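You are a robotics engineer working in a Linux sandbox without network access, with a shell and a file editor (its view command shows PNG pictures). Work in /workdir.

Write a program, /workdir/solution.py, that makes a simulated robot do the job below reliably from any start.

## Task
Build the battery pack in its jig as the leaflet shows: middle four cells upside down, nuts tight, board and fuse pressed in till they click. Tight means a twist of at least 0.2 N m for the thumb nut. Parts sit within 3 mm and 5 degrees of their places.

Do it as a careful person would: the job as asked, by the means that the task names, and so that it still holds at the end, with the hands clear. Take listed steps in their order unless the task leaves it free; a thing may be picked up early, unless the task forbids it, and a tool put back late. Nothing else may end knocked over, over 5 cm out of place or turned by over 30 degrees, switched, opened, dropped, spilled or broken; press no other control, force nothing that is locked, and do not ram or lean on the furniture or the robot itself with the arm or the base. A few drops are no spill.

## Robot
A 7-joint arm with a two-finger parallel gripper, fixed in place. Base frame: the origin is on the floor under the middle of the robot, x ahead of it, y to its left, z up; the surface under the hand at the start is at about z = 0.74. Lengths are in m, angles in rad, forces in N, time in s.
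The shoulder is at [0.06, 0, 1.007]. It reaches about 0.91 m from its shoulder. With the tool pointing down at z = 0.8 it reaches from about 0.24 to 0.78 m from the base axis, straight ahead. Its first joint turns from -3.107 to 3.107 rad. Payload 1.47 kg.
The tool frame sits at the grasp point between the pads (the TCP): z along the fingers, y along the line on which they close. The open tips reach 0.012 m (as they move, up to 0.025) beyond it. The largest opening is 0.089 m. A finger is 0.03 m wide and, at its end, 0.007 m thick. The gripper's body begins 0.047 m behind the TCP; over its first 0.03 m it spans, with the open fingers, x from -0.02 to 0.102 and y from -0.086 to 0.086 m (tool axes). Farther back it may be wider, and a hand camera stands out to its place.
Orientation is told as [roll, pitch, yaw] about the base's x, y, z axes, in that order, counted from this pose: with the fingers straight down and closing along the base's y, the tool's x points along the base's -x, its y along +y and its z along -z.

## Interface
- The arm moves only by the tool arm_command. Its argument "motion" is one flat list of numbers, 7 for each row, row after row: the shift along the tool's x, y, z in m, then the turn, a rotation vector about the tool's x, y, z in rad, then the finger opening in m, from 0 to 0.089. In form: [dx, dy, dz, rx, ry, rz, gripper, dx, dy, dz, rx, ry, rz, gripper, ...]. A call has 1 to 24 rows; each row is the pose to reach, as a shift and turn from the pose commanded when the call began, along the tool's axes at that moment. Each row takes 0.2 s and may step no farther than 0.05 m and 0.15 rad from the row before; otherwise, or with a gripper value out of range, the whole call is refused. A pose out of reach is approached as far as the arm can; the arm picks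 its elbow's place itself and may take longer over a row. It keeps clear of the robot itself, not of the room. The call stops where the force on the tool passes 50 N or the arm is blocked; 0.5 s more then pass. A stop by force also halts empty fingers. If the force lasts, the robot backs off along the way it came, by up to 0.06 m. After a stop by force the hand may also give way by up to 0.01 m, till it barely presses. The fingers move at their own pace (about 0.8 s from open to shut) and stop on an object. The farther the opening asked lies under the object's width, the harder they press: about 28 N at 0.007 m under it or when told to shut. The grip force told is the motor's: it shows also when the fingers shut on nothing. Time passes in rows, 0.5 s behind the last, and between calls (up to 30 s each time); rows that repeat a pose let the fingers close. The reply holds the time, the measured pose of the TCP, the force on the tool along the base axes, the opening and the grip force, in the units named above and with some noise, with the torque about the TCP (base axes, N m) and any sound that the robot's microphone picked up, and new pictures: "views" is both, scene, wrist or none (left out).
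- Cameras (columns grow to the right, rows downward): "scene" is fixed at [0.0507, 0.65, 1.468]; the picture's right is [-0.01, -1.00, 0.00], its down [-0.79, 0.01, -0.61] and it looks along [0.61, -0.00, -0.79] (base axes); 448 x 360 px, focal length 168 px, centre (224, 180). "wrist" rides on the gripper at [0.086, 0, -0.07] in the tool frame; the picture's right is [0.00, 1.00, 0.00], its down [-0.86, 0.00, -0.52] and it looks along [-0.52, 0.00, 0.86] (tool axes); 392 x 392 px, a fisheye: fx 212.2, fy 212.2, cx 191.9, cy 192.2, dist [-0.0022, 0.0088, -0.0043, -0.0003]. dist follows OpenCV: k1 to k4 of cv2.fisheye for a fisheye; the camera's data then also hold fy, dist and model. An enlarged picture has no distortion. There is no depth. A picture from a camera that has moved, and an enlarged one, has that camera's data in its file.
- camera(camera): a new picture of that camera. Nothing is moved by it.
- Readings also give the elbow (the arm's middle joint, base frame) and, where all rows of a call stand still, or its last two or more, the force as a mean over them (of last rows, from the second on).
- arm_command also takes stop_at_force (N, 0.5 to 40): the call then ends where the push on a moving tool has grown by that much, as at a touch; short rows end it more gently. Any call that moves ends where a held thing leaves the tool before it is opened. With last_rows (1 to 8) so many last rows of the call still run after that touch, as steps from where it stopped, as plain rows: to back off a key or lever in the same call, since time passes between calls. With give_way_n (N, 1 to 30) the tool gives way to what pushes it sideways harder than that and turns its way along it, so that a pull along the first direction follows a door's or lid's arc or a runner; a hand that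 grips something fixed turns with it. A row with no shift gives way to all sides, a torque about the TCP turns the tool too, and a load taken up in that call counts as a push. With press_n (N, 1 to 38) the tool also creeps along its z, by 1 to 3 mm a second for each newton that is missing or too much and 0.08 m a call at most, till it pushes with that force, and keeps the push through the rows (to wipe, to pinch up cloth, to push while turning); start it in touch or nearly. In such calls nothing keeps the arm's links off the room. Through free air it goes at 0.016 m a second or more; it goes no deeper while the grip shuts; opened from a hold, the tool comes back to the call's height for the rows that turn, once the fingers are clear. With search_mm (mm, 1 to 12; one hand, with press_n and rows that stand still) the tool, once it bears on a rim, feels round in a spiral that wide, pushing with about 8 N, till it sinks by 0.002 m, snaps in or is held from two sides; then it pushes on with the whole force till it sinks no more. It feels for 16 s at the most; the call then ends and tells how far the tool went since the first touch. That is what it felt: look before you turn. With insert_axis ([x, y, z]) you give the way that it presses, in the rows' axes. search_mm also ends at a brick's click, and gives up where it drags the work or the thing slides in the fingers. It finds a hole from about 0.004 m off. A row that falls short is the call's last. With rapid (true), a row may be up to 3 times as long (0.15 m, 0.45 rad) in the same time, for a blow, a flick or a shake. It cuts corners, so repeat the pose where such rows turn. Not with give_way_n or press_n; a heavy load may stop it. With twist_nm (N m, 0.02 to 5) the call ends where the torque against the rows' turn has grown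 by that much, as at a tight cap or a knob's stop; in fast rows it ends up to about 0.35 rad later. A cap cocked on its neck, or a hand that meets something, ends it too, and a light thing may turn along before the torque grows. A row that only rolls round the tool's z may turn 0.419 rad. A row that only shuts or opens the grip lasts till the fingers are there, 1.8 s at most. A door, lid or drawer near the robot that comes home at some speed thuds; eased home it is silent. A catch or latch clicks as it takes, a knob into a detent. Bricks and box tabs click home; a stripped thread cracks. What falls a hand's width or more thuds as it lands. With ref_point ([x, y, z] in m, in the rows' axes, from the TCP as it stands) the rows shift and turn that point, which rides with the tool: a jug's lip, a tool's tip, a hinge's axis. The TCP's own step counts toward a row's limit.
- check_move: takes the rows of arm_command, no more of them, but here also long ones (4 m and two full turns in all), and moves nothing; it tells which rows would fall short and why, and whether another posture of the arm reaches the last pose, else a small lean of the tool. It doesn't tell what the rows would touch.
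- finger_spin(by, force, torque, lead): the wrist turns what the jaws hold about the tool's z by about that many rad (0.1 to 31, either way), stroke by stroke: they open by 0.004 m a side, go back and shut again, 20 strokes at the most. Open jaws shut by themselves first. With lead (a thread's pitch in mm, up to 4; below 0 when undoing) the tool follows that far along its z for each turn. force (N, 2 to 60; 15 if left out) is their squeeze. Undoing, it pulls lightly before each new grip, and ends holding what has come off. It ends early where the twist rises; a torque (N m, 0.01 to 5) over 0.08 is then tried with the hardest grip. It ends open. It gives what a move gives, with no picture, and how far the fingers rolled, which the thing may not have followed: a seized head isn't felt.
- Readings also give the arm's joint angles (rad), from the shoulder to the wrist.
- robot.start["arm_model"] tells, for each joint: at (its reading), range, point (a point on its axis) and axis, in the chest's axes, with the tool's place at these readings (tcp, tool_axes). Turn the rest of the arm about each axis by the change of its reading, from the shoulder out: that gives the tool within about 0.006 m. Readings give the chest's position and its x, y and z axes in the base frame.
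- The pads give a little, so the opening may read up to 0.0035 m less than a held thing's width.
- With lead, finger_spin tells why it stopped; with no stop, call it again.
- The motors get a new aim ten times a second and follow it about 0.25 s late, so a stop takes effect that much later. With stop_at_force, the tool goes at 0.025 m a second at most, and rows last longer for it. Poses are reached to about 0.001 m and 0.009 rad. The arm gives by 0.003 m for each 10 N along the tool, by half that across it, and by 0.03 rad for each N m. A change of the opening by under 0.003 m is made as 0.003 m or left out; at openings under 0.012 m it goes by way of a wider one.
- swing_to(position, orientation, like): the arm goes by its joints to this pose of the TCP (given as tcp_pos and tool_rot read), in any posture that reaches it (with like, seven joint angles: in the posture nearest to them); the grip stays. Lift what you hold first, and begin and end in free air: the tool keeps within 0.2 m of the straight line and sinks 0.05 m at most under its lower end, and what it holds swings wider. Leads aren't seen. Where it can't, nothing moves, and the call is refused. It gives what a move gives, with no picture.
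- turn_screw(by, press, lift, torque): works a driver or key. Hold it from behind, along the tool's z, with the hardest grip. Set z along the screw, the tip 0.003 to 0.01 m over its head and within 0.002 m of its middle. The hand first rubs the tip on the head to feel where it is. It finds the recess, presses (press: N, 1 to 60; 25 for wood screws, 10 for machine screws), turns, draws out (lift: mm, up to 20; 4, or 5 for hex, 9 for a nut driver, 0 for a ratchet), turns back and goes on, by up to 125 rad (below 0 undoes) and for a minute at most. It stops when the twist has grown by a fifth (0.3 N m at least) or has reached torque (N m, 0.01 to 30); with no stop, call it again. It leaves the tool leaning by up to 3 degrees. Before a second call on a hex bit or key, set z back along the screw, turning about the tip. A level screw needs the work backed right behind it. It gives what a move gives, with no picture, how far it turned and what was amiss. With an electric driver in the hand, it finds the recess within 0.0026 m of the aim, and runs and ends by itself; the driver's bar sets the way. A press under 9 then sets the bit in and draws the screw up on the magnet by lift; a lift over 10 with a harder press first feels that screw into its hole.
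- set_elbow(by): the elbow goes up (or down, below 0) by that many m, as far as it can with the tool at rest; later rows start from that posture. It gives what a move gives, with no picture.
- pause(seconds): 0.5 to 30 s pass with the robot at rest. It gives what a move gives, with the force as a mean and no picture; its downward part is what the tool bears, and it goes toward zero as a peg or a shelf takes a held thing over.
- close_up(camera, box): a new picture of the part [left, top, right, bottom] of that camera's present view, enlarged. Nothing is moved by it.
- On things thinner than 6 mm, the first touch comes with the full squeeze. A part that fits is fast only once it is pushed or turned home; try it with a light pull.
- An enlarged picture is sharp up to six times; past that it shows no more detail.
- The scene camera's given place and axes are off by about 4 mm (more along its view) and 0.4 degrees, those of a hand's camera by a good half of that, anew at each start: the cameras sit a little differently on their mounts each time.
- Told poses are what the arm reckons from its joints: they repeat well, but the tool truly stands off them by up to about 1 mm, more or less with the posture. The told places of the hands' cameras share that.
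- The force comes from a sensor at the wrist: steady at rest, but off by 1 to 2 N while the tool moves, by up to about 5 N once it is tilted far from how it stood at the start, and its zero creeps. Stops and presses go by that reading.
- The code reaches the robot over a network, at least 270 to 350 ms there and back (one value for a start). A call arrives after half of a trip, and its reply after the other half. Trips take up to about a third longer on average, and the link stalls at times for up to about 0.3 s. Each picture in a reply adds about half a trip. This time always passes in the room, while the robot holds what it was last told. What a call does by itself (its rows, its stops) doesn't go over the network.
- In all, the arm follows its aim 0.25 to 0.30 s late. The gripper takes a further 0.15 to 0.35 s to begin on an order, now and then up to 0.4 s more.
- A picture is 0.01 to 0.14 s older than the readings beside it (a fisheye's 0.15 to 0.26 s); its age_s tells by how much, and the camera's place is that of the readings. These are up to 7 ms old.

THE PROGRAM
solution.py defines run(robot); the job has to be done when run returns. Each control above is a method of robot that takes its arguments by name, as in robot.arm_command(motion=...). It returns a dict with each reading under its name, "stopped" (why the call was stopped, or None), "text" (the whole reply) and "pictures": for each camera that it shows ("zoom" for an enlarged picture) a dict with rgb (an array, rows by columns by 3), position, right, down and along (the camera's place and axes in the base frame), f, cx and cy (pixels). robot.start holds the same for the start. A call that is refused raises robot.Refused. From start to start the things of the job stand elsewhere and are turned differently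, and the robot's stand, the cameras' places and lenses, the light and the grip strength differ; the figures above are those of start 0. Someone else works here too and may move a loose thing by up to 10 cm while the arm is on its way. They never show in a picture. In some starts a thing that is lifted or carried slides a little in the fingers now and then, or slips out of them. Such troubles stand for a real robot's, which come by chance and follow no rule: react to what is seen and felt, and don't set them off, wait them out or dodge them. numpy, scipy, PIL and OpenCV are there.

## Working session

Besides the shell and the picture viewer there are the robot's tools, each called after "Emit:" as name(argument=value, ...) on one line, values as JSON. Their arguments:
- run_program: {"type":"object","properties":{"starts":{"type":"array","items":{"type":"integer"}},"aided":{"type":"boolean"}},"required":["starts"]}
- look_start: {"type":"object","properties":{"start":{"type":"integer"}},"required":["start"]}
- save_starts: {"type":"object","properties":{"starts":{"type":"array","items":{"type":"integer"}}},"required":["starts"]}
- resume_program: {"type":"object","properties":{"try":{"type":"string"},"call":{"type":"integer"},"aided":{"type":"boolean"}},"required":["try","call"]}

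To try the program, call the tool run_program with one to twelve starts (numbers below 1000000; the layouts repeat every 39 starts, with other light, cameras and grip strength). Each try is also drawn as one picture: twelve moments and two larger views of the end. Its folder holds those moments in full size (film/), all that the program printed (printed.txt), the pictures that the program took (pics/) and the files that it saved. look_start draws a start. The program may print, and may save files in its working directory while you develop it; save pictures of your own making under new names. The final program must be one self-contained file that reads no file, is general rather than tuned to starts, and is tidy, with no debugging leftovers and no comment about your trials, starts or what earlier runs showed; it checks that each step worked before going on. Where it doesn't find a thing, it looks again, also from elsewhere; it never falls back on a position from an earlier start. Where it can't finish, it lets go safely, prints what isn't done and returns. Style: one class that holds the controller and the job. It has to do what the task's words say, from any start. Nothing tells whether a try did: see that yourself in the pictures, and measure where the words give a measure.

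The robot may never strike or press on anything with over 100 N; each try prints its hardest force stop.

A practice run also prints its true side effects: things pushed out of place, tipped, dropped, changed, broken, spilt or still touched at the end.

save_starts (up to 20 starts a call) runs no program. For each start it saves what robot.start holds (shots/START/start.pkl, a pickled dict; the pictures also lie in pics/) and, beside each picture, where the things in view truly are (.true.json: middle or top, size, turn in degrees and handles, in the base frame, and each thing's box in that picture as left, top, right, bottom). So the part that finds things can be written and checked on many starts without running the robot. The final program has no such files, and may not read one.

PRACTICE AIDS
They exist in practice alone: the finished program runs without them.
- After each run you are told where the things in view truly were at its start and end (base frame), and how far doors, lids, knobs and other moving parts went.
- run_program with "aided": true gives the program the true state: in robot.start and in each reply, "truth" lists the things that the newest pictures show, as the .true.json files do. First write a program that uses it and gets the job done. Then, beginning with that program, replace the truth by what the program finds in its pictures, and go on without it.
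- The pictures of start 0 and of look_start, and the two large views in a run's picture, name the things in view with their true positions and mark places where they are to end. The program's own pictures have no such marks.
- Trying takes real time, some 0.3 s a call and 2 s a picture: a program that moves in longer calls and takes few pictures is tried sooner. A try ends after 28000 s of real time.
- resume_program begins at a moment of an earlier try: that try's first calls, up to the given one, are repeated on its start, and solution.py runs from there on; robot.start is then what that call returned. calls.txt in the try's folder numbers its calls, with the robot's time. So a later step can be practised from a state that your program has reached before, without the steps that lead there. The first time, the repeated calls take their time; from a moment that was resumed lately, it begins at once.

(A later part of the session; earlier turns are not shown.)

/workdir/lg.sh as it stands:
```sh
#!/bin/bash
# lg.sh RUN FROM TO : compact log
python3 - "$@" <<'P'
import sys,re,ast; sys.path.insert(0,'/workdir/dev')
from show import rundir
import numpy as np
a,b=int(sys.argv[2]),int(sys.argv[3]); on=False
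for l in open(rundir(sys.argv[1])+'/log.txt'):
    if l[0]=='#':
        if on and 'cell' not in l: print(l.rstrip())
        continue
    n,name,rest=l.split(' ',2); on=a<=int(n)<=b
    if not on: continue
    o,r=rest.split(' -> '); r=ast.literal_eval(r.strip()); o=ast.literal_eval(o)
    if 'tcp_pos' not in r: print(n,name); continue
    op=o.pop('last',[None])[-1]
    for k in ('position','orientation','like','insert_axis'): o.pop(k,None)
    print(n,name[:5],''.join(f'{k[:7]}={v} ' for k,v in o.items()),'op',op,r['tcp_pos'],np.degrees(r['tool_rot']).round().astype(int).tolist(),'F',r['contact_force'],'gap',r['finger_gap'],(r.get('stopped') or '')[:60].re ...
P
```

```bash
cd /workdir && cat src/5_see.py; cat src/9_dev.py; cat mk.py build.sh
```

```text
    # ------------------------------------------------------------ looking

    def view_of(self, picture):
        self.tool = camera_pose(picture) @ inv(self.mount)
        if self.held:
            self.held.pose = self.tool @ inv(self.grasp.tool)
        view = make_view(picture, camera_pose(picture) @ self.mount_error)
        view.blockers = [(None, self.tool, hand_solids(self.gap))]
        view.blockers += [(thing, thing.pose, thing.part.solids) for thing in self.things]
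        return view

    def close_up(self, points):
        """An enlarged view of the place of these points."""
        pixels = project(make_view(self.lens, self.tool @ self.mount @ self.mount_error), points)
        size = len(self.lens["rgb"])
        half = np.clip(np.ptp(pixels, axis=0).max() / 2 + 10, size / 12, size / 2 - 30)
        middle = np.clip((pixels.min(0) + pixels.max(0)) / 2, half, size - half)
        reply = self.robot.close_up(camera="wrist", box=[int(v) for v in (*middle - half, *middle + half)])
        return self.view_of(reply["pictures"]["zoom"])

    def viewpoint(self, target, heading, tilt, distance):
        """The tool's pose at which the camera looks at a point from this far."""
        tool = tool_pose(0, 0, 0, heading, tilt)
        return pose(*(target - apply(tool @ self.mount, [0, 0, distance]))) @ tool

    def viewpoints(self, target, distance):
        """The free poses from which the camera looks down at a point, the handiest first."""
        tools = [self.viewpoint(target, heading_of(self.aim) + turn, tilt, distance)
                 for tilt in (15, 0, 30, 45, 60) for turn in sorted(wrap(turns(12)), key=abs)]
        tools = [tool for tool in tools if self.reaches(tool) and self.is_clear([tool], 0.015)]
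        if not tools:
            raise RuntimeError("a thing lies where it can't be looked at")
        return tools

    def covered(self, view):
        """The pixels that show the hand, its load or the fisheye's rim."""
        size = len(view.image)
        steps = np.arange(1.5, size, 4)
        pixels, eye = np.stack(np.meshgrid(steps, steps), -1), view.camera[:3, 3]
        far = apply(view.camera, 0.5 * rays(view, pixels))
        mask = norm(pixels - view.centre, axis=-1) > view.f[0]
        for thing, T, solids in view.blockers:
            if thing is None or thing is self.held:
                for solid in solids:
                    mask |= hides(solid, apply(inv(T), eye), apply(inv(T), far))
        mask = cv2.resize(mask.astype(np.uint8), (size, size), interpolation=cv2.INTER_NEAREST)
        return cv2.dilate(mask, np.ones((7, 7), np.uint8)) > 0

    def look(self, picture=None):
        """Takes a picture and brings the map up to date with it."""
        view = self.view_of(picture or self.robot.camera(camera="wrist")["pictures"]["wrist"])
        view.plan = plan_of(view, self.covered(view))
        seen = np.argwhere(view.plan[::2, ::2] == MAT) * 2 * MM - PLAN_REACH + view.camera[:2, 3]
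        self.mat[self.on_map(seen)] = True
        view.blockers = [entry for entry in view.blockers if not entry[0] or not self.is_loose(entry[0])]
        for part in SOUGHT:
            if part is not JIG or not self.jig:
                self.update(view, part)
                view.blockers += [(thing, thing.pose, part.solids) for thing in self.loose(part)]
        return view

    def on_map(self, places):
        return tuple(np.clip((places + MAP_REACH) / MAP_STEP, 0, len(self.mat) - 1).astype(int).T)

    def is_loose(self, thing):
        return not thing.in_pack and thing is not self.held

    def loose(self, part):
        return [thing for thing in self.things if thing.part is part and self.is_loose(thing)]

    def add(self, part, T, score=1.0):
        self.things.append(SimpleNamespace(part=part, pose=T, score=score, doubts=0, in_pack=False))
        return self.things[-1]

    def forget(self, thing):
        self.things = [other for other in self.things if other is not thing]

    def update(self, view, part):
        """Moves, adds and drops the map's things of one kind by what a view shows."""
        found = []
        for score, T in candidates(view, part, TABLE + 0.018 * (part is LID), 0.45):
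            T = self.grounded(view, part, T)
            anchors = apply(T, part.marks[0][0]) + [0, 0, 0.002]
            if (in_sight(view, anchors) & steep(view, anchors, 1.4)).mean() > 0.6 and not self.clashes(part, T):
                found.append((score, T))
        middle, size = part.corners.mean(0), np.ptp(part.corners, axis=0)[:2].max()
        for thing in self.loose(part):
            away = [norm(apply(T, middle) - apply(thing.pose, middle)) for _, T in found]
            if away and min(away) < max(0.012, 0.15 * size):
                score, T = found.pop(int(np.argmin(away)))
                if score > part.sure and (score > thing.score or min(away) > 0.0035):
                    thing.pose, thing.score = self.refined(view, thing, T), score
            elif part not in FIXED and (self.in_plain_sight(view, thing) or self.clashes(part, thing.pose)):
                self.forget(thing)
                self.trace_('gone', thing)  #DBG
        for score, T in found:
            if score > part.sure:
                thing = self.add(part, T, score)
                thing.pose = self.refined(view, thing, T)
                self.trace_('new', thing)  #DBG
        for thing in sorted(self.loose(part), key=lambda thing: -thing.score)[1:] if part in FIXED else ():
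            self.forget(thing)
        for lid in self.loose(LID) if part is LID else ():
            rest = (self.loose(REST) or [self.add(REST, lid.pose)])[0]
            rest.pose = lid.pose if apart(rest.pose, lid.pose) < 0.015 else rest.pose

    def clashes(self, part, T):
        """Whether a part at this pose would stand inside a big thing that stays put, or is a piece of another."""
        if part in FIXED or part is LID:
            return False
        if part is TUMBLED and any(norm(apply(thing.pose, points)[:, :2] - T[:2, 3], axis=1).min() < 0.023
                                   for thing in self.things for points, colours in thing.part.marks[:1]
                                   if colours & (RED | ORANGE) and thing.part is not TUMBLED):
            return True
        points = apply(T, part.skin)
        inside = [distance_to(solid, apply(inv(thing.pose), points)) < 0 for thing in self.things
                  if thing.part in FIXED and (thing.part, part) != (TRAY, CELL) for solid in thing.part.solids]
        return np.any(inside, 0).mean() > 0.15

    def refined(self, view, thing, T):
        return fit([view], thing, T, ON_SURFACE, 0.005)[0] if len(thing.part.skin) > 100 else T

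    def in_plain_sight(self, view, thing):
        points = apply(thing.pose, np.vstack([points for points, _ in thing.part.marks]))
        shown = on_plan(view, points[:, 0] + 1j * points[:, 1], points[:, 2]) > 0
        return (in_sight(view, points + [0, 0, 0.002], thing) & steep(view, points, 1.0) & shown).mean() > 0.95

    def grounded(self, view, part, T):
        """A pose on the table, moved along the line of sight onto what the thing lies on."""
        if part in FIXED or part is LID:
            return T
        eye, seen = view.camera[:3, 3], apply(T, part.marks[0][0]).mean(0)
        for carrier in [thing for kind in CARRIERS + (TRAY, REST) if kind is not part for thing in self.loose(kind)]:
            middle, half, _ = carrier.part.solids[0]
            height = carrier.pose[2, 3] + middle[2] + half[2] - TABLE
            shift = (eye - seen) / (eye - seen)[2] * (0.004 if carrier.part is TRAY and part is CELL else height)
            if (np.abs(apply(inv(carrier.pose), seen + shift) - middle)[:2] < half[:2]).all():
                return pose(*shift) @ T
        return T

    def measure(self, thing):
        """Measures a loose thing in a close-up. Tells whether it is what the map takes it for."""
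        part, T = thing.part, thing.pose
        view, guesses = self.close_up(apply(T, part.corners)), [T]
        if part is SHORT_STRIP:
            guesses.append(T @ CROSSWISE)
        if part is LYING_CELL:
            guesses = [max((T, T @ UPSIDE_DOWN), key=lambda T: shows(view, apply(T, BAND), DARK))]
        if part is LID:
            way = view.camera[:3, 3] - T[:3, 3]
            guesses = [pose(*way / way[2] * (TABLE + height - T[2, 3])) @ T for height in (0.018, 0)]
        T, share = max((best_fit(view, thing, guesses, ON_SURFACE, reach) for reach in (0.003, 0.007)),
                       key=lambda result: result[1])
        if share < 0.7:
            tilted, more = fit([view], thing, T, ANYHOW)
            T, share = (tilted, more) if more > share + 0.15 else (T, share)
        self.debug('measure', view, thing, T, share)  #DBG
        if share > 0.5:
            thing.pose, thing.score = T, 2.0
        return share > 0.5

    def measure_tumbled(self, fuse):
        """Looks at a fuse from three sides and notes it as tumbled. Gives its body's axes; None if it is none."""
        middle = apply(fuse.pose, fuse.part.corners.mean(0))
        tools, views = self.viewpoints(middle, 0.19), []
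        self.opening = OPEN
        for _ in range(3):
            self.travel(max(tools, key=lambda tool: min((apart(tool @ self.mount, v.camera) for v in views), default=0)))
            views.append(self.close_up(middle + grid((-25, 25), (-25, 25), [0])))
        T, miss = min((fit_block(views, FUSE_BODY, colours, middle) for colours in (ORANGE, ORANGE | YELLOW)),
                      key=lambda result: result[1])
        print('   tumbled', self.robot.n, T[:3].round(3).tolist(), miss)  #DBG
        if miss > MM:
            fuse.doubts += 1
            return None
        self.things = [thing for thing in self.things if thing.part not in (FUSE, TUMBLED)] + [fuse]
        fuse.part, fuse.pose = TUMBLED, pose(*T[:3, 3])
        return T[:3, :3].T

    def check_hold(self, view=None):
        """Looks at the held thing and corrects where it is taken to sit in the fingers."""
        view = view or self.close_up(apply(self.held.pose, self.held.part.corners))
        pinch = self.tool @ pose(z=tip_of(self.gap) - 0.006)
        slacks = ([0.0005, 0.0003, 0.0005, 0.003, 0.006, 0.004], [0.003, 0.0005, 0.004, 0.03, 0.1, 0.01])
        T, share = fit([view], self.held, self.held.pose, slacks[0], 0.002, pinch)
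        best = share + 0.15
        for slide, turn in product((0, 0.005), (0, 8, -8)) if share < 0.65 else ():
            guess = raised(pinch @ pitch(turn) @ inv(pinch) @ self.held.pose, -slide)
            slipped, more = fit([view], self.held, guess, slacks[1], 0.004, pinch)
            if more > best:
                T, share, best = slipped, more, more
        self.debug('hold', view, self.held, T, share, pinch)  #DBG
        self.held.pose, self.grasp = T, SimpleNamespace(tool=inv(T) @ self.tool, width=self.grasp.width)
        return share > 0.35

    def find_socket(self, seat):
        """Measures the held fuse and its socket in one close-up. Gives the fuse's seat as it shows there."""
        view = self.close_up(np.vstack([apply(self.held.pose, FUSE.corners), apply(seat, SOCKET.corners)]))
        if not self.check_hold(view):
            raise RuntimeError("the fuse doesn't sit in the fingers as it should")
        view.blockers = [entry for entry in view.blockers if not entry[0] or entry[0] is self.held]
        socket, guesses = SimpleNamespace(part=SOCKET, pose=seat), [raised(seat, way * MM) for way in (0, 0.8, -0.8)]
        T, share = best_fit(view, socket, guesses, [0.0008] * 3 + [0.001, 0.001, 0.003], 0.0012)
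        self.debug('socket', view, socket, T, share, seat)  #DBG
        return T if share > 0.6 else seat

    def sits(self, thing, target):
        """Measures a thing in the pack in a close-up. Tells whether it is at its place."""
        view = self.close_up(apply(target, thing.part.corners))
        T, share = fit([view], thing, target, IN_PLACE, 0.002)
        best = max(share + 0.2, 0.6)
        for slack, reach in ((LEANING, 0.004), (ANYHOW, 0.006)):
            if share < 0.55:
                askew, more = fit([view], thing, target, slack, reach)
                T, share = (askew, more) if more > best else (T, share)
        T = T if share >= 0.55 else target
        self.debug('sits', view, thing, T, share)  #DBG
        thing.pose, thing.score, way, turn = T, share, 0.0027, 4.5
        if thing.part in (CELL, LYING_CELL):
            top, way, turn = T if T[2, 2] > 0 else T @ UPSIDE_DOWN, 0.004, 6
            if (shows(view, apply(top, circle(6.8, 70, 16)), RED) > 0.25) != (T[2, 2] > 0):
                return False
        return (share > SEEN and norm(apply(T - target, thing.part.corners.mean(0))) < way
                and angle_between(T, target) < np.radians(turn))

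    def sits_as_seen_from_above(self, thing, target):
        self.travel(self.viewpoints(apply(target, thing.part.corners.mean(0)), 0.22)[0])
        return self.sits(thing, target)

    def survey(self, wide=False):
        """Looks over the table from a fan of places; wide, also from others, near and far."""
        out = self.jig.pose[:2, 3] - self.arm.points[0, :2]
        fan = [(turn, 0.52, 1.02, 20) for turn in (40, 20, 0, -20, -40)]
        if wide:
            fan = [(turn, radius, 0.98, tilt) for radius, tilt, turns_ in (
                (0.56, 20, range(-60, 61, 20)), (0.34, 0, range(70, -71, -28))) for turn in turns_]
        if wrap(self.joints[0] - np.arctan2(out[1], out[0])) < 0:
            fan.reverse()
        for turn, radius, height, tilt in fan:
            self.look_from(np.arctan2(out[1], out[0]) + np.radians(turn), radius, height, tilt)

    def look_from(self, azimuth, radius, height, tilt):
        """Looks outwards and down from a place that is told from the shoulder, if the hand gets there."""
        place = self.arm.points[0, :2] + radius * np.array([np.cos(azimuth), np.sin(azimuth)])
        tool = tool_pose(*place, height, azimuth, tilt)
        if self.reaches(tool) and self.is_clear([tool], 0.025):
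            with suppress(RuntimeError):
                self.travel(tool)
            self.look()

    def find_jig(self):
        """Looks for the jig, first where the mat shows, then farther and farther round."""
        self.look(self.lens)
        shoulder, searched = self.arm.points[0, :2], False
        for turn, radius in zip((0, -20, 20, 0, -15, 15, -45, 45, -80, 80), [0.44] * 3 + [0.55] * 3 + [0.44] * 4):
            known = [thing.pose[:2, 3] for thing in self.loose(JIG)] or np.argwhere(self.mat) * MAP_STEP - MAP_REACH
            out = (np.mean(known, 0) if len(known) else self.tool[:2, 3]) - shoulder
            azimuth = np.arctan2(out[1], out[0]) + np.radians(turn if searched or not self.loose(JIG) else 0)
            searched = bool(self.loose(JIG))
            self.look_from(azimuth, radius, 1.05, 26)
            if self.loose(JIG) and self.loose(LEAFLET):
                return
        if not self.loose(JIG):
            raise RuntimeError("the jig isn't to be seen")

    def calibrate(self):
        """Measures the jig from several sides, and with it how the camera sits on its mount."""
        jig = self.loose(JIG)[0]
        middle, views = apply(jig.pose, [0, 0, 0.03]), []
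        out = middle[:2] - self.arm.points[0, :2]
        self.mount_error = np.eye(4)
        for turn, tilt in ((-2.7, 0), (-1.6, 0), (0, 30), (0, -12), (1.6, 0), (2.7, 0)):
            tool = self.viewpoint(middle, np.arctan2(out[1], out[0]) + turn, tilt, 0.25)
            if self.reaches(tool) and self.is_clear([tool], 0.02):
                self.travel(tool)
                views.append(self.close_up(apply(jig.pose, grid((-112, 112), (-28, 28), [26]))))
        T, error, share = fit_mount(views, jig)
        for view in views[2:3]: self.debug('jig', view, jig, T, share)  #DBG
        if len(views) < 3 or share < 0.6:
            raise RuntimeError("the jig couldn't be measured")
        self.things = [thing for thing in self.things if thing.part in FIXED and thing.part is not REST]
        self.jig, self.mount_error, jig.pose, jig.in_pack = jig, error, T, True


# ================================================================ DEV HARNESS
import pickle, base64, zlib, time, traceback
np.set_printoptions(suppress=True, linewidth=200, precision=4)
RESUME = None
LAST = None
HOOK = None
SKIP = ()
PARTS = {p.name: p for p in SOUGHT}


import builtins
DBG = []
def print(*a, **k):
    s = ' '.join(map(str, a))
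    if not DBG: DBG.append(open('dbg.txt', 'w'))
    DBG[0].write(s + '\n'); DBG[0].flush()
    if not s.startswith((' ', '== step', 'mount')): builtins.print(f'[{NOW[0].n if NOW else 0}]', s[:200])
NOW = []


class Proxy:
    def __init__(s, robot, n=0):
        s.r, s.n, s.t, s.truth = robot, n, 0, None
        s.start, s.Refused = robot.start, robot.Refused; NOW.append(s)
        s.log = open('log.txt', 'w'); s.tf = open('truth.pkl', 'wb')

    def __getattr__(s, name):
        def f(**kw):
            try:
                r = getattr(s.r, name)(**kw)
            except s.Refused as e:
                print('  REFUSED', s.n, name, str(e)[:200]); raise
            s.n += 1
            s.t = r.get('t', s.t)
            if r.get('truth') and r.get('pictures'): s.truth = r['truth']; pickle.dump((s.n, s.truth), s.tf); s.tf.flush()
            o = {k: v for k, v in kw.items() if k != 'motion'}
            if 'motion' in kw: o['rows'] = len(kw['motion']) // 7; o['last'] = np.round(kw['motion'][-7:], 4).tolist()
            if name == 'swing_to': o = {k: np.round(v, 3).tolist() for k, v in o.items()}
            keys = {k: v for k, v in r.items() if k not in ('text', 'pictures', 'truth', 'elbow', 'chest position', 'chest axes', 'ft_torque') and not k.startswith('joints allow') and v is not None}
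            s.log.write(f'{s.n} {name} {o} -> {keys}\n'); s.log.flush()
            extra = {k: (v[:75] if k == 'stopped' else v) for k, v in keys.items() if not k.startswith('stopped in') and k not in ('t', 'tcp_pos', 'tool_rot', 'contact_force', 'finger_gap', 'gripper_force', 'joint angles', 'mean force', 'stops so far')}
            if extra and 'tcp_pos' in r and not (len(extra) == 1 and 'changed by as much' in str(r.get('stopped'))): print(f'  [{s.n}] {name}', r['tcp_pos'], 'F', r['contact_force'], 'gap', r['finger_gap'], str(extra)[:330])
            return r
        return f


def debug(self, tag, view, thing, T, share, frame=None):
    P = self.robot
    d = untwist(inv(frame if frame is not None else pose(*thing.pose[:3, 3])) @ T @ inv(thing.pose) @ (frame if frame is not None else pose(*thing.pose[:3, 3])))
    msg = f'  [{P.n}] {tag} {thing.part.name} share {share:.2f} change {(d[:3] * 1000).round(1)} {np.degrees(d[3:]).round(1)}'
    mid = apply(T, thing.part.corners.mean(0))
    msg += f' at {mid.round(4)}'
    truth = P.truth['things'] if isinstance(P.truth, dict) else P.truth
    if truth:
        best = min(truth, key=lambda t: norm(np.array(t.get('centre', [9, 9, 9])) - mid))
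        e = mid - best.get('centre', [9, 9, 9])
        if norm(e) < 0.03: msg += f" | vs {best['name'][:12]} {(e * 1000).round(1)} tilt {best.get('tilt')}"
    FULL.write(msg + '\n'); FULL.flush()
    if share < 0.6 or tag == 'jig' or (tag == 'sits' and thing.part.symmetry) or np.abs(d[:3]).max() > (0.002 if tag != 'measure' else 0.006): print(msg)
    im = cv2.resize((view.image[..., ::-1] * 255).astype(np.uint8), None, fx=2, fy=2, interpolation=cv2.INTER_CUBIC)
    local, normals, found = trace(view, thing, T, 0.0005)
    if len(local):
        miss = misses(view, T, local, normals)[0]
        for (u, v), ok in zip(project(view, apply(T, local)), found & (np.abs(miss) < 0.6 + view.f[0] / 1000)):
            cv2.circle(im, (int(u * 2 + 1), int(v * 2 + 1)), 1, (255, 0, 255) if ok else (0, 255, 255), -1)
    cv2.imwrite(f'd{P.n:04d}_{tag}_{len(glob_(P.n, tag))}.jpg', im)
    pickle.dump(dict(camera=view.camera, part=thing.part.name, T=T, before=thing.pose, tool=self.tool, gap=self.gap, n=P.n, tag=tag,
                     things=[(t.part.name, t.pose, t is thing) for t in self.things]), FITS); FITS.flush()


def glob_(n, tag):
    import glob
    return glob.glob(f'd{n:04d}_{tag}_*.jpg')


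def trace_(self, tag, thing):
    self.robot.log.write(f'# {tag} {thing.part.name} {thing.score:.2f} {thing.pose[:3, 3].round(3)} {np.degrees(yaw_of(thing.pose)):.0f}\n')


PackBuilder.debug, PackBuilder.trace_ = debug, trace_


def save(b, k):
    st = {a: v for a, v in vars(b).items() if a not in ('robot', 'things', 'jig', 'held')}
    st['things'] = [dict(vars(t), part=t.part.name) for t in b.things]
    st['jig'] = next((i for i, t in enumerate(b.things) if t is b.jig), None)
    st['held'] = next((i for i, t in enumerate(b.things) if t is b.held), None)
    st['lens'] = dict(b.lens, rgb=np.zeros_like(b.lens['rgb']))
    open(f'state{k:02d}.bin', 'wb').write(zlib.compress(pickle.dumps((k, b.robot.n, st))))


def run(robot):
    global FITS, FULL
    FULL = open('fits.txt', 'w')
    FITS = open('fits.pkl', 'wb')
    first = 0
    if RESUME:
        first, n, st = pickle.loads(zlib.decompress(base64.b64decode(RESUME)))
        b = PackBuilder.__new__(PackBuilder)
        vars(b).update(st)
        b.robot = Proxy(robot, n)
        b.things = [SimpleNamespace(**{'doubts': 0, **t, 'part': PARTS[t['part']]}) for t in st['things']]
        b.jig, b.held = (None if st[a] is None else b.things[st[a]] for a in ('jig', 'held'))
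        vars(b).setdefault('avoided', []); vars(b).setdefault('clicked', False); vars(b).setdefault('force', np.zeros(3))
    else:
        b = PackBuilder(Proxy(robot))
    if HOOK:
        return HOOK(b)
    steps = b.steps()
    for k in range(first, len(steps) if LAST is None else LAST + 1):
        if k in SKIP: continue
        save(b, k)
        print(f'== step {k} {steps[k][0]} call {b.robot.n} t {b.robot.t} cpu {time.process_time():.0f}')
        if b.build(steps[k:k + 1]):
            break
    else:
        save(b, k + 1)
    with suppress(RuntimeError): b.rise()
    print(f'== end call {b.robot.n} t {b.robot.t} cpu {time.process_time():.0f}')
    for t in b.things:
        if not t.in_pack: print('   map', t.part.name, round(t.score, 2), t.pose[:3, 3].round(3), round(np.degrees(yaw_of(t.pose)))) if LAST == 0 and (t.part is not CELL or t.pose[2, 3] < 0.742) else 0
    print('   cells', len(b.loose(CELL)))
#!/usr/bin/env python3
"mk.py [--from RUN STEP] [--last K] [--hook FILE] : dev build"
import sys,glob,base64,pickle,zlib,subprocess
sys.path.insert(0,'/workdir/dev')
from show import rundir
a=sys.argv[1:]
lib=''.join(open(f).read() for f in sorted(glob.glob('/workdir/src/[1-6]_*.py')))
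open('/workdir/dev/lib.py','w').write(lib)
s=lib+open('/workdir/src/9_dev.py').read()
if '--from' in a:
    i=a.index('--from'); run=rundir(a[i+1])
    raw=open('%s/state%02d.bin'%(run,int(a[i+2])),'rb').read()
    print('resume',run.split('/')[-1],'call',pickle.loads(zlib.decompress(raw))[1])
    s=s.replace('RESUME = None','RESUME = %r'%base64.b64encode(raw))
if '--last' in a: s=s.replace('LAST = None','LAST = %d'%int(a[a.index('--last')+1]))
if '--skip' in a: s=s.replace('SKIP = ()','SKIP = '+a[a.index('--skip')+1])
if '--tries' in a: s=s.replace('ATTEMPTS = 7','ATTEMPTS = '+a[a.index('--tries')+1])
if '--once' in a: s=s.replace('ATTEMPTS = 7','ATTEMPTS = 1')
if '--hook' in a: s+='\n'+open(a[a.index('--hook')+1]).read()+'\nHOOK = hook\n'
open('/workdir/solution.py','w').write(s); compile(s,'solution.py','exec'); print('ok',len(s.splitlines()))
#!/bin/bash
# ./build.sh [final|lib]
cd /workdir
case "$1" in
 final) cat src/[1-6]_*.py | grep -v '#DBG' > solution.py ;;
 lib) cat src/[1-6]_*.py > dev/lib.py ;;
 *) cat src/[1-6]_*.py src/9_dev.py > solution.py; cat src/[1-6]_*.py > dev/lib.py ;;
esac
python3 -m py_compile solution.py && wc -l solution.py
```

```bash
cd /workdir && cat src/3_vision.py; ./lg.sh 21.12 40 95 | cut -c1-200
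```

```text
# ---------------------------------------------------------------- pictures

MAT_COLOUR = np.array([76, 130, 102]) / 255
PLAN_REACH = 0.42


def camera_pose(picture):
    T = np.eye(4)
    T[:3, :3] = Rotation.from_matrix(np.c_[picture["right"], picture["down"], picture["along"]]).as_matrix()
    T[:3, 3] = picture["position"]
    return T


def make_view(picture, camera):
    return SimpleNamespace(image=picture["rgb"].astype(np.float32) / 255, camera=camera, blockers=[],
                           f=np.array([picture["f"], picture.get("fy", picture["f"])]),
                           centre=np.array([picture["cx"], picture["cy"]]) - 0.5,
                           dist=picture["dist"] if picture.get("model") == "fisheye" else None)


def bent(dist, angle):
    return np.polyval([*dist[::-1], 1], angle ** 2)


def project(view, points):
    p = (points - view.camera[:3, 3]) @ view.camera[:3, :3]
    if view.dist is None:
        return view.centre + view.f * p[..., :2] / np.maximum(p[..., 2:], 1e-6)
    radius = norm(p[..., :2], axis=-1, keepdims=True) + 1e-12
    angle = np.arctan2(radius, p[..., 2:])
    return view.centre + view.f * p[..., :2] / radius * angle * bent(view.dist, np.minimum(angle, 1.3))


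def rays(view, pixels):
    """Unit rays through these pixels, in the camera's axes."""
    xy = (pixels - view.centre) / view.f
    radius = norm(xy, axis=-1, keepdims=True) + 1e-12
    angle = np.arctan(radius) if view.dist is None else radius / bent(view.dist, radius / bent(view.dist, radius))
    return np.concatenate([xy / radius * np.sin(angle), np.cos(angle)], -1)


def in_picture(view, points):
    pixels = project(view, points)
    inside = (pixels > 4).all(-1) & (pixels < np.array(view.image.shape[1::-1]) - 5).all(-1)
    return inside if view.dist is None else inside & (norm(pixels - view.centre, axis=-1) < 1.0 * view.f[0])


def in_sight(view, points, owner=None):
    """Which points are in the picture and hidden by nothing that is known, but for their owner."""
    seen = in_picture(view, points)
    for thing, T, solids in view.blockers:
        if thing is not owner or thing is None:
            back = inv(T)
            eye, local = apply(back, view.camera[:3, 3]), apply(back, points)
            for solid in solids:
                seen &= ~hides(solid, eye, local)
    return seen


def steep(view, points, slope):
    """Which points lie no farther aside of the camera than this many times their depth under it."""
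    way = points - view.camera[:3, 3]
    return norm(way[:, :2], axis=1) < -way[:, 2] * slope


def colours_of(image):
    """The colour class of each pixel, with the green mat as the standard for cast and exposure."""
    r, g, b = np.moveaxis(image, -1, 0)
    green = (g > 1.3 * r) & (g > 1.08 * b) & (g > 0.2)
    if green.sum() > 2000:
        image = image * (MAT_COLOUR / np.median(image[green], 0)).astype(np.float32)
    hue, strength, value = np.moveaxis(cv2.cvtColor(image, cv2.COLOR_RGB2HSV), -1, 0)
    classes = np.array([RED, ORANGE, YELLOW, OTHER, MAT, TEAL, BLUE, OTHER, RED], np.uint16)
    colours = classes[np.digitize(hue, [11, 36, 70, 115, 170, 203, 250, 330])]
    colours[strength < 0.23] = GREY
    colours[(value < 0.2) | ((value < 0.38) & (strength < 0.3))] = DARK
    return colours


def shows(view, points, colours):
    """The share of these points that show one of these colours."""
    pixels = project(view, points)[None].astype(np.float32)
    return (cv2.remap(colours_of(view.image), pixels, None, cv2.INTER_NEAREST) & colours > 0).mean()


def plan_of(view, hidden):
    """The picture's colours laid out on the table's plane, a mm to a pixel; 0 where nothing shows."""
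    steps = np.arange(-PLAN_REACH, PLAN_REACH, MM)
    x, y = np.meshgrid(steps + view.camera[0, 3], steps + view.camera[1, 3], indexing="ij")
    pixels = project(view, np.stack([x, y, np.full_like(x, TABLE)], -1)).astype(np.float32)
    shown = cv2.remap((~hidden).astype(np.uint8), pixels, None, cv2.INTER_NEAREST) > 0
    image = cv2.remap(cv2.GaussianBlur(view.image, (0, 0), 0.5), pixels, None, cv2.INTER_LINEAR)
    colours = colours_of(image * shown[..., None]) * shown
    colours[[0, -1]] = colours[:, [0, -1]] = 0
    return colours


def on_plan(view, places, heights):
    """The plan's colours for points at these places (x + iy) and heights."""
    eye, last = view.camera[:3, 3], len(view.plan) - 1
    scale = (eye[2] - TABLE) / np.maximum(eye[2] - heights, 0.01) / MM
    at = (places - eye[0] - 1j * eye[1]) * scale + (PLAN_REACH / MM + 0.5) * (1 + 1j)
    return view.plan[np.clip(at.real, 0, last).astype(int), np.clip(at.imag, 0, last).astype(int)]


def match(view, points, colours, spots, yaws):
    """The share of these marks that show their colours, for each spot and yaw."""
    places = (points[:, 0] + 1j * points[:, 1]) * np.exp(1j * yaws)[:, None] + spots @ [[1], [1j]]
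    shown = on_plan(view, places, points[:, 2])
    return ((shown & colours) > 0).sum(1) / np.maximum((shown > 0).sum(1), 0.75 * len(points))


def candidates(view, part, height, least):
    """Poses, best first, at which the marks of a part resting at this height agree with the view."""
    rest, symmetry = raised(part.rest, height), part.symmetry if upright(part.rest) else 1
    marks = [(apply(rest, points), colours) for points, colours in part.marks]
    (anchor, *_), colour = marks[0]
    size = max(norm(points[:, :2], axis=1).max() for points, _ in marks)
    stride = int(np.clip(size / 0.012, 2, 6))
    area = (view.plan & colour > 0).astype(np.uint8)
    if size > 0.03:
        area -= cv2.erode(area, np.ones((19, 19), np.uint8))
    eye = view.camera[:3, 3]
    seeds = np.argwhere(area[::stride, ::stride]) * stride * MM - PLAN_REACH
    seeds = seeds * (eye[2] - anchor[2]) / (eye[2] - TABLE) + eye[:2]
    count = int(np.clip(size / 0.0012, 24, 120)) // symmetry if symmetry else 1
    yaws = np.repeat(turns(count) / max(symmetry, 1), len(seeds))
    arm = (anchor[0] + 1j * anchor[1]) * np.exp(1j * yaws)
    spots, score = np.tile(seeds, (count, 1)) - np.c_[arm.real, arm.imag], np.ones(len(yaws))
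    for group in marks:
        score = score * match(view, *group, spots, yaws)
        spots, yaws, score = spots[score > least], yaws[score > least], score[score > least]
    found = []
    while len(score) and len(found) < 20:
        best = score.argmax()
        near = norm(spots - spots[best], axis=1) < max(0.5 * size, 0.012)
        turn = wrap((yaws - yaws[best]) * symmetry) / max(symmetry, 1)
        alike = near & (score > 0.85 * score[best]) & (np.abs(turn) < 0.4)
        found.append((score[best], pose(*spots[alike].mean(0), 0, yaws[best] + turn[alike].mean()) @ rest))
        spots, yaws, score = spots[~near], yaws[~near], score[~near]
    return found


def trace(view, thing, T, reach):
    """Seeks a thing's edges in a view, within reach (m) of where the pose T puts them.

    Gives the edge points that are in sight, for each the normal (camera axes) of the plane of sight
    through the edge that was found, and whether one was found.
    """
    eye = view.camera[:3, 3]
    rows = np.vstack(thing.part.edges(apply(inv(T), eye) / MM))
    rows = rows[in_sight(view, apply(T, rows[:, :3]), thing)]
    if not len(rows):
        return rows[:, :3], rows[:, :3], np.zeros(0, bool)
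    points = apply(T, rows[:, :3])
    pixels = project(view, points)
    along = project(view, points + 1e-4 * rows[:, 3:6] @ T[:3, :3].T) - pixels
    along /= norm(along, axis=1, keepdims=True) + 1e-12
    across = along[:, ::-1] * [1, -1]
    outward = project(view, points + 1e-4 * rows[:, 6:9] @ T[:3, :3].T) - pixels
    across *= np.where((outward * across).sum(1, keepdims=True) < 0, -1, 1)
    reach = max(1.5, reach * view.f[0] / norm(points - eye, axis=1).mean())
    offsets = np.arange(-reach - 1.5, reach + 1.6, 0.5)
    at = pixels[:, None] + offsets[:, None] * across[:, None]
    profile = sum(cv2.remap(view.image, (at + k * along[:, None]).astype(np.float32), None, cv2.INTER_CUBIC)
                  for k in (-1, 0, 1)) / 3
    step, offsets = profile[:, :-4] - profile[:, 4:], offsets[3:-3]
    step = np.where(rows[:, 9:].any(1)[:, None], (step * rows[:, None, 9:]).sum(2), norm(step, axis=2) / 1.7)
    before, here, after = step[:, :-2], step[:, 1:-1], step[:, 2:]
    peaks = here * (here >= before) * (here > after)
    best = np.arange(len(rows)), (peaks * np.exp(-0.5 * (offsets / reach) ** 2)).argmax(1)
    bend = np.minimum(before[best] - 2 * here[best] + after[best], -1e-6)
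    hit = pixels + (offsets[best[1]] + np.clip((before[best] - after[best]) / bend, -1, 1) / 4)[:, None] * across
    normals = np.cross(rays(view, hit - along), rays(view, hit + along))
    return rows[:, :3], normals / (norm(normals, axis=1, keepdims=True) + 1e-12), peaks[best] > 0.035


def misses(view, T, points, normals):
    """By how many pixels points miss their planes of sight, and how a twist of the base frame about
    its origin changes that."""
    points, normals = apply(T, points), normals @ view.camera[:3, :3].T
    way = points - view.camera[:3, 3]
    scale = view.f[0] / norm(way, axis=1)
    return (way * normals).sum(1) * scale, points, normals * scale[:, None]


def slopes(frame, points, normals):
    """The change of the misses with a twist of the points in this frame."""
    return np.c_[normals @ frame[:3, :3], np.cross(points - frame[:3, 3], normals) @ frame[:3, :3]]


def weights(view, miss, found, points, reach):
    width = np.maximum(0.6, 0.35 * reach * view.f[0] / norm(points - view.camera[:3, 3], axis=1))
    return found / (1 + (miss / width) ** 2) ** 2 / width ** 2


def fit(views, thing, T, slack, reach=0.004, frame=None):
    """Fits a thing's edges to views, from the pose T on. Gives the pose and the share of edges met.

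    slack tells how far it may shift and turn on each axis of the frame (else: level, at the thing).
    """
    frame = pose(*T[:3, 3]) if frame is None else frame
    stiffness, change = 1 / np.maximum(slack, 1e-7) ** 2, np.zeros(6)
    start = inv(frame) @ T
    for reach in np.geomspace(reach, 0.0005, 4):
        traces = [trace(view, thing, T, reach) for view in views]
        for _ in range(4):
            normal, pull, met = np.diag(stiffness), -stiffness * change, []
            for view, (local, normals, found) in zip(views, traces):
                miss, points, normals = misses(view, T, local, normals)
                J = slopes(frame @ pose(*change[:3]), points, normals)
                w = weights(view, miss, found, points, reach) * min(1, 12 / max(len(miss), 1))
                normal, pull = normal + J.T @ (J * w[:, None]), pull - J.T @ (w * miss)
                met += list(found & (np.abs(miss) < 0.6 + view.f[0] / 1000))
            change = change + np.linalg.solve(normal, pull)
            T = frame @ twist(change) @ start
    return T, sum(met) / max(len(met), 15)


def best_fit(view, thing, guesses, slack, reach):
    return max((fit([view], thing, guess, slack, reach) for guess in guesses), key=lambda result: result[1])


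def patch_planes(view, colours, near):
    """Outward normals of planes of sight that touch the patch of these colours next to a point."""
    mask = cv2.morphologyEx((colours_of(view.image) & colours > 0).astype(np.uint8), cv2.MORPH_OPEN, np.ones((5, 5)))
    _, labels, stats, middles = cv2.connectedComponentsWithStats(mask)
    merit = stats[1:, cv2.CC_STAT_AREA] / (norm(middles[1:] - project(view, near), axis=1) + 40) ** 2
    if not len(merit):
        return np.zeros((0, 3))
    pixels, outs = np.argwhere(labels == merit.argmax() + 1)[:, ::-1], circle(1 / MM, 0, 24)[:, :2]
    rim, along = pixels[(pixels @ outs.T).argmax(0)], outs[:, ::-1] * [1, -1]
    normals = np.cross(rays(view, rim - along), rays(view, rim + along))
    return normals / norm(normals, axis=1, keepdims=True) @ view.camera[:3, :3].T


def fit_block(views, half, colours, near):
    """The pose of a block, with these half sizes, that fills its patches in the views, and its miss (m)."""
    normals = [patch_planes(view, colours, near) for view in views]
    if min(map(len, normals)) == 0:
        return pose(*near), np.inf
    offsets = np.concatenate([n @ view.camera[:3, 3] for n, view in zip(normals, views)])
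    normals, attitudes = np.vstack(normals), Rotation.random(20000, random_state=0).as_matrix()
    offsets = offsets - np.abs(normals @ attitudes) @ half
    middles = offsets @ np.linalg.pinv(normals).T
    miss = np.abs(middles @ normals.T - offsets).mean(1)
    T = pose(*middles[miss.argmin()])
    T[:3, :3] = attitudes[miss.argmin()]
    return T, miss.min()


def fit_mount(views, jig):
    """Fits the jig's pose and the error of the camera's mount to views from several sides.

    Each view also gets a small error of its own, as the arm doesn't stand quite where it reckons.
    """
    told, T, error = [view.camera for view in views], jig.pose, np.zeros((len(views) + 1, 6))
    slack = np.r_[[0.01] * 3, 1e-7, 1e-7, 0.05, [0.002] * 3, [0.004] * 3,
                  np.tile([0.0002] * 3 + [0.0003] * 3, len(views))]
    guesses = [pose(*shift) @ T for shift in grid((-7, 0, 7), (-7, 0, 7), [0])]
    apparent = [best_fit(view, jig, guesses, [0.005, 0.005, 0.005, 0.005, 0.005, 0.05], 0.005)[0] for view in views]
    traces = [trace(view, jig, seen, 0.001) for view, seen in zip(views, apparent)]
    for reach in (0.02, 0.002, 0.001, 0.0006, 0.0005):
        for _ in range(4):
            normal, pull, met = np.diag(1 / slack ** 2), -np.r_[np.zeros(6), error.ravel()] / slack ** 2, []
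            for k, (view, (local, normals, found)) in enumerate(zip(views, traces)):
                miss, points, normals = misses(view, T, local, normals)
                J = np.zeros((len(miss), len(slack)))
                J[:, :6] = slopes(T, points, normals)
                J[:, 6:12] = J[:, 12 + 6 * k:18 + 6 * k] = -slopes(view.camera, points, normals)
                w = weights(view, miss, found, points, reach)
                normal, pull = normal + J.T @ (J * w[:, None]), pull - J.T @ (w * miss)
                met += list(found & (np.abs(miss) < 1))
            change = np.linalg.solve(normal, pull)
            T, error = T @ twist(change[:6]), error + change[6:].reshape(-1, 6)
            for view, camera, own in zip(views, told, error[1:]):
                view.camera = camera @ twist(error[0] + own)
        traces = [trace(view, jig, T, min(reach, 0.001)) for view in views]
    print('mount', (error[0] * 1000).round(2), 'own', np.abs(error[1:] * 1000).max(0).round(2))  #DBG
    return T, twist(error[0]), np.mean(met)

40 arm_c rows=3  op 0.032 [0.6798, 0.2379, 0.8994] [0, 0, 90] F [-0.1, 0.1, -0.2] gap 0.0315  
41 arm_c rows=1  op 0.089 [0.68, 0.2381, 0.8996] [0, 0, 90] F [0.1, 0.1, 0.2] gap 0.0888  
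42 camera
43 swing  op None [0.6848, 0.2261, 0.8941] [0, 54, -92] F [-1.7, -1.2, -2.2] gap 0.0888  
44 arm_c rows=3  op 0.089 [0.6853, 0.2259, 0.8274] [0, 54, -92] F [-1.9, -1.4, -2.0] gap 0.0888  
45 camera
# new thumb nut 0.75 [0.548 0.226 0.763] -0
46 close_up
47 arm_c rows=3  op 0.089 [0.6846, 0.2263, 0.894] [0, 54, -92] F [-1.7, -1.2, -2.1] gap 0.0888  
48 swing  op None [0.685, 0.2381, 0.887] [0, 0, 90] F [0.3, 0.4, 0.1] gap 0.0888  
49 arm_c rows=3  op 0.089 [0.6846, 0.2381, 0.8249] [0, 0, 90] F [0.2, 0.1, 0.2] gap 0.0888  
50 camera
51 close_up
52 arm_c rows=5  op 0.032 [0.6843, 0.238, 0.795] [0, 0, 90] F [0.3, 0.1, 0.4] gap 0.0321  
53 arm_c stop_at=6 rows=11  op 0.032 [0.6842, 0.2379, 0.7652] [0, 0, 90] F [0.5, -0.1, 0.3] gap 0.0321  
54 arm_c rows=1  op 0.011 [0.6854, 0.2386, 0.7688] [0, 0, 90] F [-0.3, -0.1, 4.4] gap 0.0111  
55 arm_c rows=1  op 0.032 [0.6854, 0.2385, 0.7691] [0, 0, 90] F [0.2, 0.0, 0.0] gap 0.0321  
56 arm_c rows=2  op 0.032 [0.684, 0.2385, 0.8248] [0, 0, 90] F [0.3, 0.1, -0.4] gap 0.0321  
57 arm_c rows=1  op 0.032 [0.6859, 0.2382, 0.83] [0, 0, 90] F [0.1, 0.1, 0.1] gap 0.0321  
58 arm_c rows=3  op 0.032 [0.6861, 0.2383, 0.8999] [0, 0, 90] F [0.2, 0.2, -0.4] gap 0.0321  
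59 arm_c rows=1  op 0.089 [0.6862, 0.2385, 0.9003] [0, 0, 90] F [0.2, 0.0, 0.1] gap 0.0888  
60 camera
61 swing  op None [0.6906, 0.2278, 0.8943] [0, 54, -94] F [-1.5, -1.4, -2.0] gap 0.0888  
62 arm_c rows=3  op 0.089 [0.6914, 0.2283, 0.8283] [0, 54, -94] F [-1.6, -1.3, -1.8] gap 0.0888  
63 camera
64 close_up
65 arm_c rows=3  op 0.089 [0.6905, 0.2273, 0.8932] [0, 54, -94] F [-1.6, -1.5, -2.5] gap 0.0888  
66 swing  op None [0.6902, 0.2391, 0.8872] [0, 0, 90] F [0.3, 0.1, -0.1] gap 0.0888  
67 arm_c rows=3  op 0.089 [0.6903, 0.2384, 0.826] [0, 0, 90] F [-0.1, -0.1, 0.0] gap 0.0888  
68 camera
69 close_up
70 arm_c rows=5  op 0.032 [0.6903, 0.2393, 0.795] [0, 0, 90] F [0.4, 0.0, 0.1] gap 0.0321  
71 arm_c stop_at=6 rows=11  op 0.032 [0.6899, 0.2389, 0.7649] [0, 0, 90] F [0.2, -0.1, 0.1] gap 0.0321  
72 arm_c rows=1  op 0.011 [0.6904, 0.2398, 0.7691] [0, 0, 90] F [0.1, 0.2, 3.4] gap 0.0111 STOP 1: passed its limit at  
73 arm_c rows=1  op 0.032 [0.6892, 0.239, 0.7658] [0, 0, 90] F [0.1, 0.0, 0.1] gap 0.0321  
74 arm_c rows=3  op 0.032 [0.6887, 0.2389, 0.8253] [0, 0, 90] F [0.0, 0.0, -0.2] gap 0.0321  
75 arm_c rows=3  op 0.032 [0.6884, 0.2394, 0.9] [0, 0, 90] F [0.1, -0.1, 0.2] gap 0.0321  
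76 arm_c rows=1  op 0.089 [0.6883, 0.2395, 0.8996] [0, 0, 90] F [0.1, 0.0, 0.0] gap 0.0888  
77 camera
78 swing  op None [0.7524, 0.3035, 0.8933] [0, 30, 150] F [-0.3, -0.7, 1.1] gap 0.0888  
79 arm_c rows=1  op 0.089 [0.7522, 0.3037, 0.8667] [0, 30, 150] F [-0.1, -0.6, 0.6] gap 0.0888  
80 camera
81 close_up
82 arm_c rows=1  op 0.089 [0.7511, 0.3035, 0.8918] [0, 30, 150] F [0.0, -0.4, 0.9] gap 0.0888  
83 swing  op None [0.7868, 0.2505, 0.889] [0, 15, -150] F [-0.1, -0.6, -0.3] gap 0.0888  
84 arm_c rows=2  op 0.089 [0.7872, 0.2501, 0.8473] [0, 15, -150] F [0.0, -0.6, -0.4] gap 0.0888  
85 close_up
86 arm_c rows=2  op 0.089 [0.7868, 0.2507, 0.8906] [0, 15, -150] F [-0.4, -0.4, -0.6] gap 0.0888  
87 swing  op None [0.7341, 0.2189, 0.8945] [0, 60, -150] F [-2.0, -2.5, -0.9] gap 0.0888  
88 arm_c rows=3  op 0.089 [0.7341, 0.2195, 0.8124] [0, 60, -150] F [-2.0, -2.4, -0.9] gap 0.0888  
89 close_up
90 arm_c rows=3  op 0.089 [0.7334, 0.2201, 0.8934] [0, 60, -150] F [-2.3, -2.4, -0.9] gap 0.0888  
91 swing  op None [0.7494, 0.2842, 0.8949] [0, 45, 150] F [-0.4, -1.2, 1.4] gap 0.0888  
92 arm_c rows=3  op 0.089 [0.7489, 0.2849, 0.8287] [0, 45, 150] F [-0.5, -1.1, 1.0] gap 0.0888  
93 close_up
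94 arm_c rows=3  op 0.089 [0.75, 0.3033, 0.8655] [0, 30, 150] F [-0.2, -0.5, 0.8] gap 0.0888  
95 camera
```

```bash
cd /workdir && grep -n "socket\|hold" runs/021_start12/fits.txt | tail -40 | cut -c1-170; ls runs/021_start12/ | grep socket | head -30; cat ov.py
```

```text
12:  [126] hold circuit board share 0.74 change [-0.3  0.1 -0.5] [-0. -0. -0.] at [0.4195 0.2011 0.8095]
14:  [144] hold circuit board share 0.90 change [-0.2  0.8 -1.1] [-0.4 -0.1  0.1] at [0.4191 0.2009 0.8107]
17:  [166] hold fuse share 0.79 change [-0.9  0.4  0.5] [-0.8  0.1 -0.1] at [0.0821 0.6037 0.8024]
19:  [183] hold fuse share 0.93 change [0.4 0.6 0.2] [-0.8 -0.8 -0.2] at [0.4281 0.188  0.7718]
20:  [184] hold fuse share 0.88 change [-0. -0.  0.] [ 0. -0. -0.] at [0.4281 0.188  0.772 ]
21:  [184] socket fuse socket share 0.96 change [0.4 0.2 0.7] [-0.  0.  0.] at [0.4285 0.1876 0.7509]
22:  [195] hold fuse share 0.74 change [0.1 0.  0. ] [ 0.  0. -0.] at [0.4287 0.1878 0.7711]
23:  [195] socket fuse socket share 0.96 change [0.4 0.2 0.7] [-0.  0.  0.] at [0.4285 0.1876 0.7509]
24:  [207] hold fuse share 0.86 change [ 0.  -0.  -0.1] [ 0.  0. -0.] at [0.4291 0.1883 0.7724]
25:  [207] socket fuse socket share 0.96 change [0.4 0.2 0.8] [-0.  0.  0.] at [0.4284 0.1876 0.7511]
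26:  [225] hold fuse share 0.77 change [0. 0. 0.] [ 0.  0. -0.] at [0.4292 0.1881 0.7722]
27:  [225] socket fuse socket share 0.96 change [0.5 0.5 1. ] [-0.  0. -0.] at [0.4281 0.1875 0.7512]
28:  [238] hold fuse share 0.81 change [-0.1 -0.  -0.1] [ 0. -0. -0.] at [0.4286 0.1882 0.7722]
29:  [238] socket fuse socket share 0.96 change [0.6 0.9 0.8] [-0.  0. -0.] at [0.4277 0.1874 0.7511]
30:  [252] hold fuse share 0.76 change [0.1 0.  0. ] [ 0.  0. -0.] at [0.4293 0.1885 0.7721]
31:  [252] socket fuse socket share 0.67 change [0.3 0.2 1.4] [-0.  0.  0.] at [0.4285 0.1876 0.7517]
32:  [262] hold fuse share 0.93 change [ 0. -0. -0.] [ 0.  0. -0.] at [0.4283 0.1883 0.7711]
33:  [263] hold fuse share 0.83 change [-0. -0. -0.] [ 0.  0. -0.] at [0.4283 0.1883 0.7711]
34:  [263] socket fuse socket share 0.74 change [0.4 0.8 1.4] [-0.  0.  0.] at [0.4279 0.1873 0.7517]
35:  [280] hold fuse share 0.86 change [-0.3 -0.  -0.1] [ 0.  -0.1 -0. ] at [0.4282 0.1889 0.7717]
36:  [281] hold fuse share 0.84 change [-0.1 -0.   0. ] [ 0. -0.  0.] at [0.4282 0.189  0.7716]
37:  [281] socket fuse socket share 0.83 change [0.6 0.5 1.4] [-0.  0. -0.] at [0.4281 0.1877 0.7517]
38:  [294] hold fuse share 0.90 change [-0.1  0.  -0.1] [-0.  -0.1 -0. ] at [0.4289 0.1886 0.7724]
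39:  [295] hold fuse share 0.83 change [-0.  0.  0.] [-0. -0. -0.] at [0.4289 0.1887 0.7723]
40:  [295] socket fuse socket share 0.74 change [0.4 0.7 1.4] [-0.  0. -0.] at [0.428  0.1874 0.7517]
41:  [308] hold fuse share 0.83 change [-0.  0.  0.] [-0. -0. -0.] at [0.429  0.1879 0.7714]
42:  [308] socket fuse socket share 0.71 change [0.2 0.3 1.2] [ 0.  0. -0.] at [0.4285 0.1874 0.7514]
43:  [319] hold fuse share 0.69 change [-0.  -0.1  0. ] [ 0. -0.  0.] at [0.4293 0.1877 0.7716]
44:  [320] hold fuse share 0.76 change [-0.1  0.   0. ] [-0. -0. -0.] at [0.4294 0.1886 0.7715]
45:  [320] socket fuse socket share 0.95 change [0.6 1.  0.8] [-0.  0. -0.] at [0.4277 0.1874 0.7511]
46:  [338] hold fuse share 0.79 change [-0.1 -0.   0. ] [ 0. -0.  0.] at [0.4299 0.1891 0.771 ]
47:  [338] socket fuse socket share 0.64 change [ 0.2 -0.2  1.3] [0. 0. 0.] at [0.4289 0.1877 0.7516]
48:  [350] hold fuse share 0.81 change [-0. -0.  0.] [ 0. -0.  0.] at [0.4286 0.189  0.7721]
49:  [350] socket fuse socket share 0.63 change [ 0.3 -0.2  1.4] [-0.  0.  0.] at [0.4289 0.1877 0.7516]
50:  [362] hold fuse share 0.81 change [-0.1  0.  -0.1] [ 0. -0. -0.] at [0.4291 0.1882 0.7729]
51:  [362] socket fuse socket share 0.96 change [0.6 1.  1.3] [-0.  0. -0.] at [0.4276 0.1874 0.7515]
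d0184_socket_0.jpg
d0195_socket_0.jpg
d0207_socket_0.jpg
d0225_socket_0.jpg
d0238_socket_0.jpg
d0252_socket_0.jpg
d0263_socket_0.jpg
d0281_socket_0.jpg
d0295_socket_0.jpg
d0308_socket_0.jpg
d0320_socket_0.jpg
d0338_socket_0.jpg
d0350_socket_0.jpg
d0362_socket_0.jpg
#!/usr/bin/env python3
"ov.py RUN cols scale n... : overlays (dNNNN) or pictures (pNNN) by call number"
import sys,glob,cv2; sys.path.insert(0,'/workdir/dev')
from show import grid
from show import pic_of,rundir
run=rundir(sys.argv[1]); fs=[]
for a in sys.argv[4:]:
    if a[0]=='p': fs+=[pic_of(run)[int(a[1:])]]
    elif a.isdigit(): fs+=sorted(glob.glob('%s/d%04d_*.jpg'%(run,int(a))))
    else: fs+=sorted(glob.glob('%s/d*_%s_*.jpg'%(run,a)))
ims=[cv2.resize(cv2.imread(f),(784,784),interpolation=cv2.INTER_CUBIC)[...,::-1] for f in fs]
grid(ims,'/workdir/pics/a.png',int(sys.argv[2]),float(sys.argv[3]),[f.split('/')[-1][:-4] for f in fs])
```

```bash
cd /workdir && ./ov.py 21.12 3 0.75 184 252 281 338 362 381
```

```text
(no output)
```

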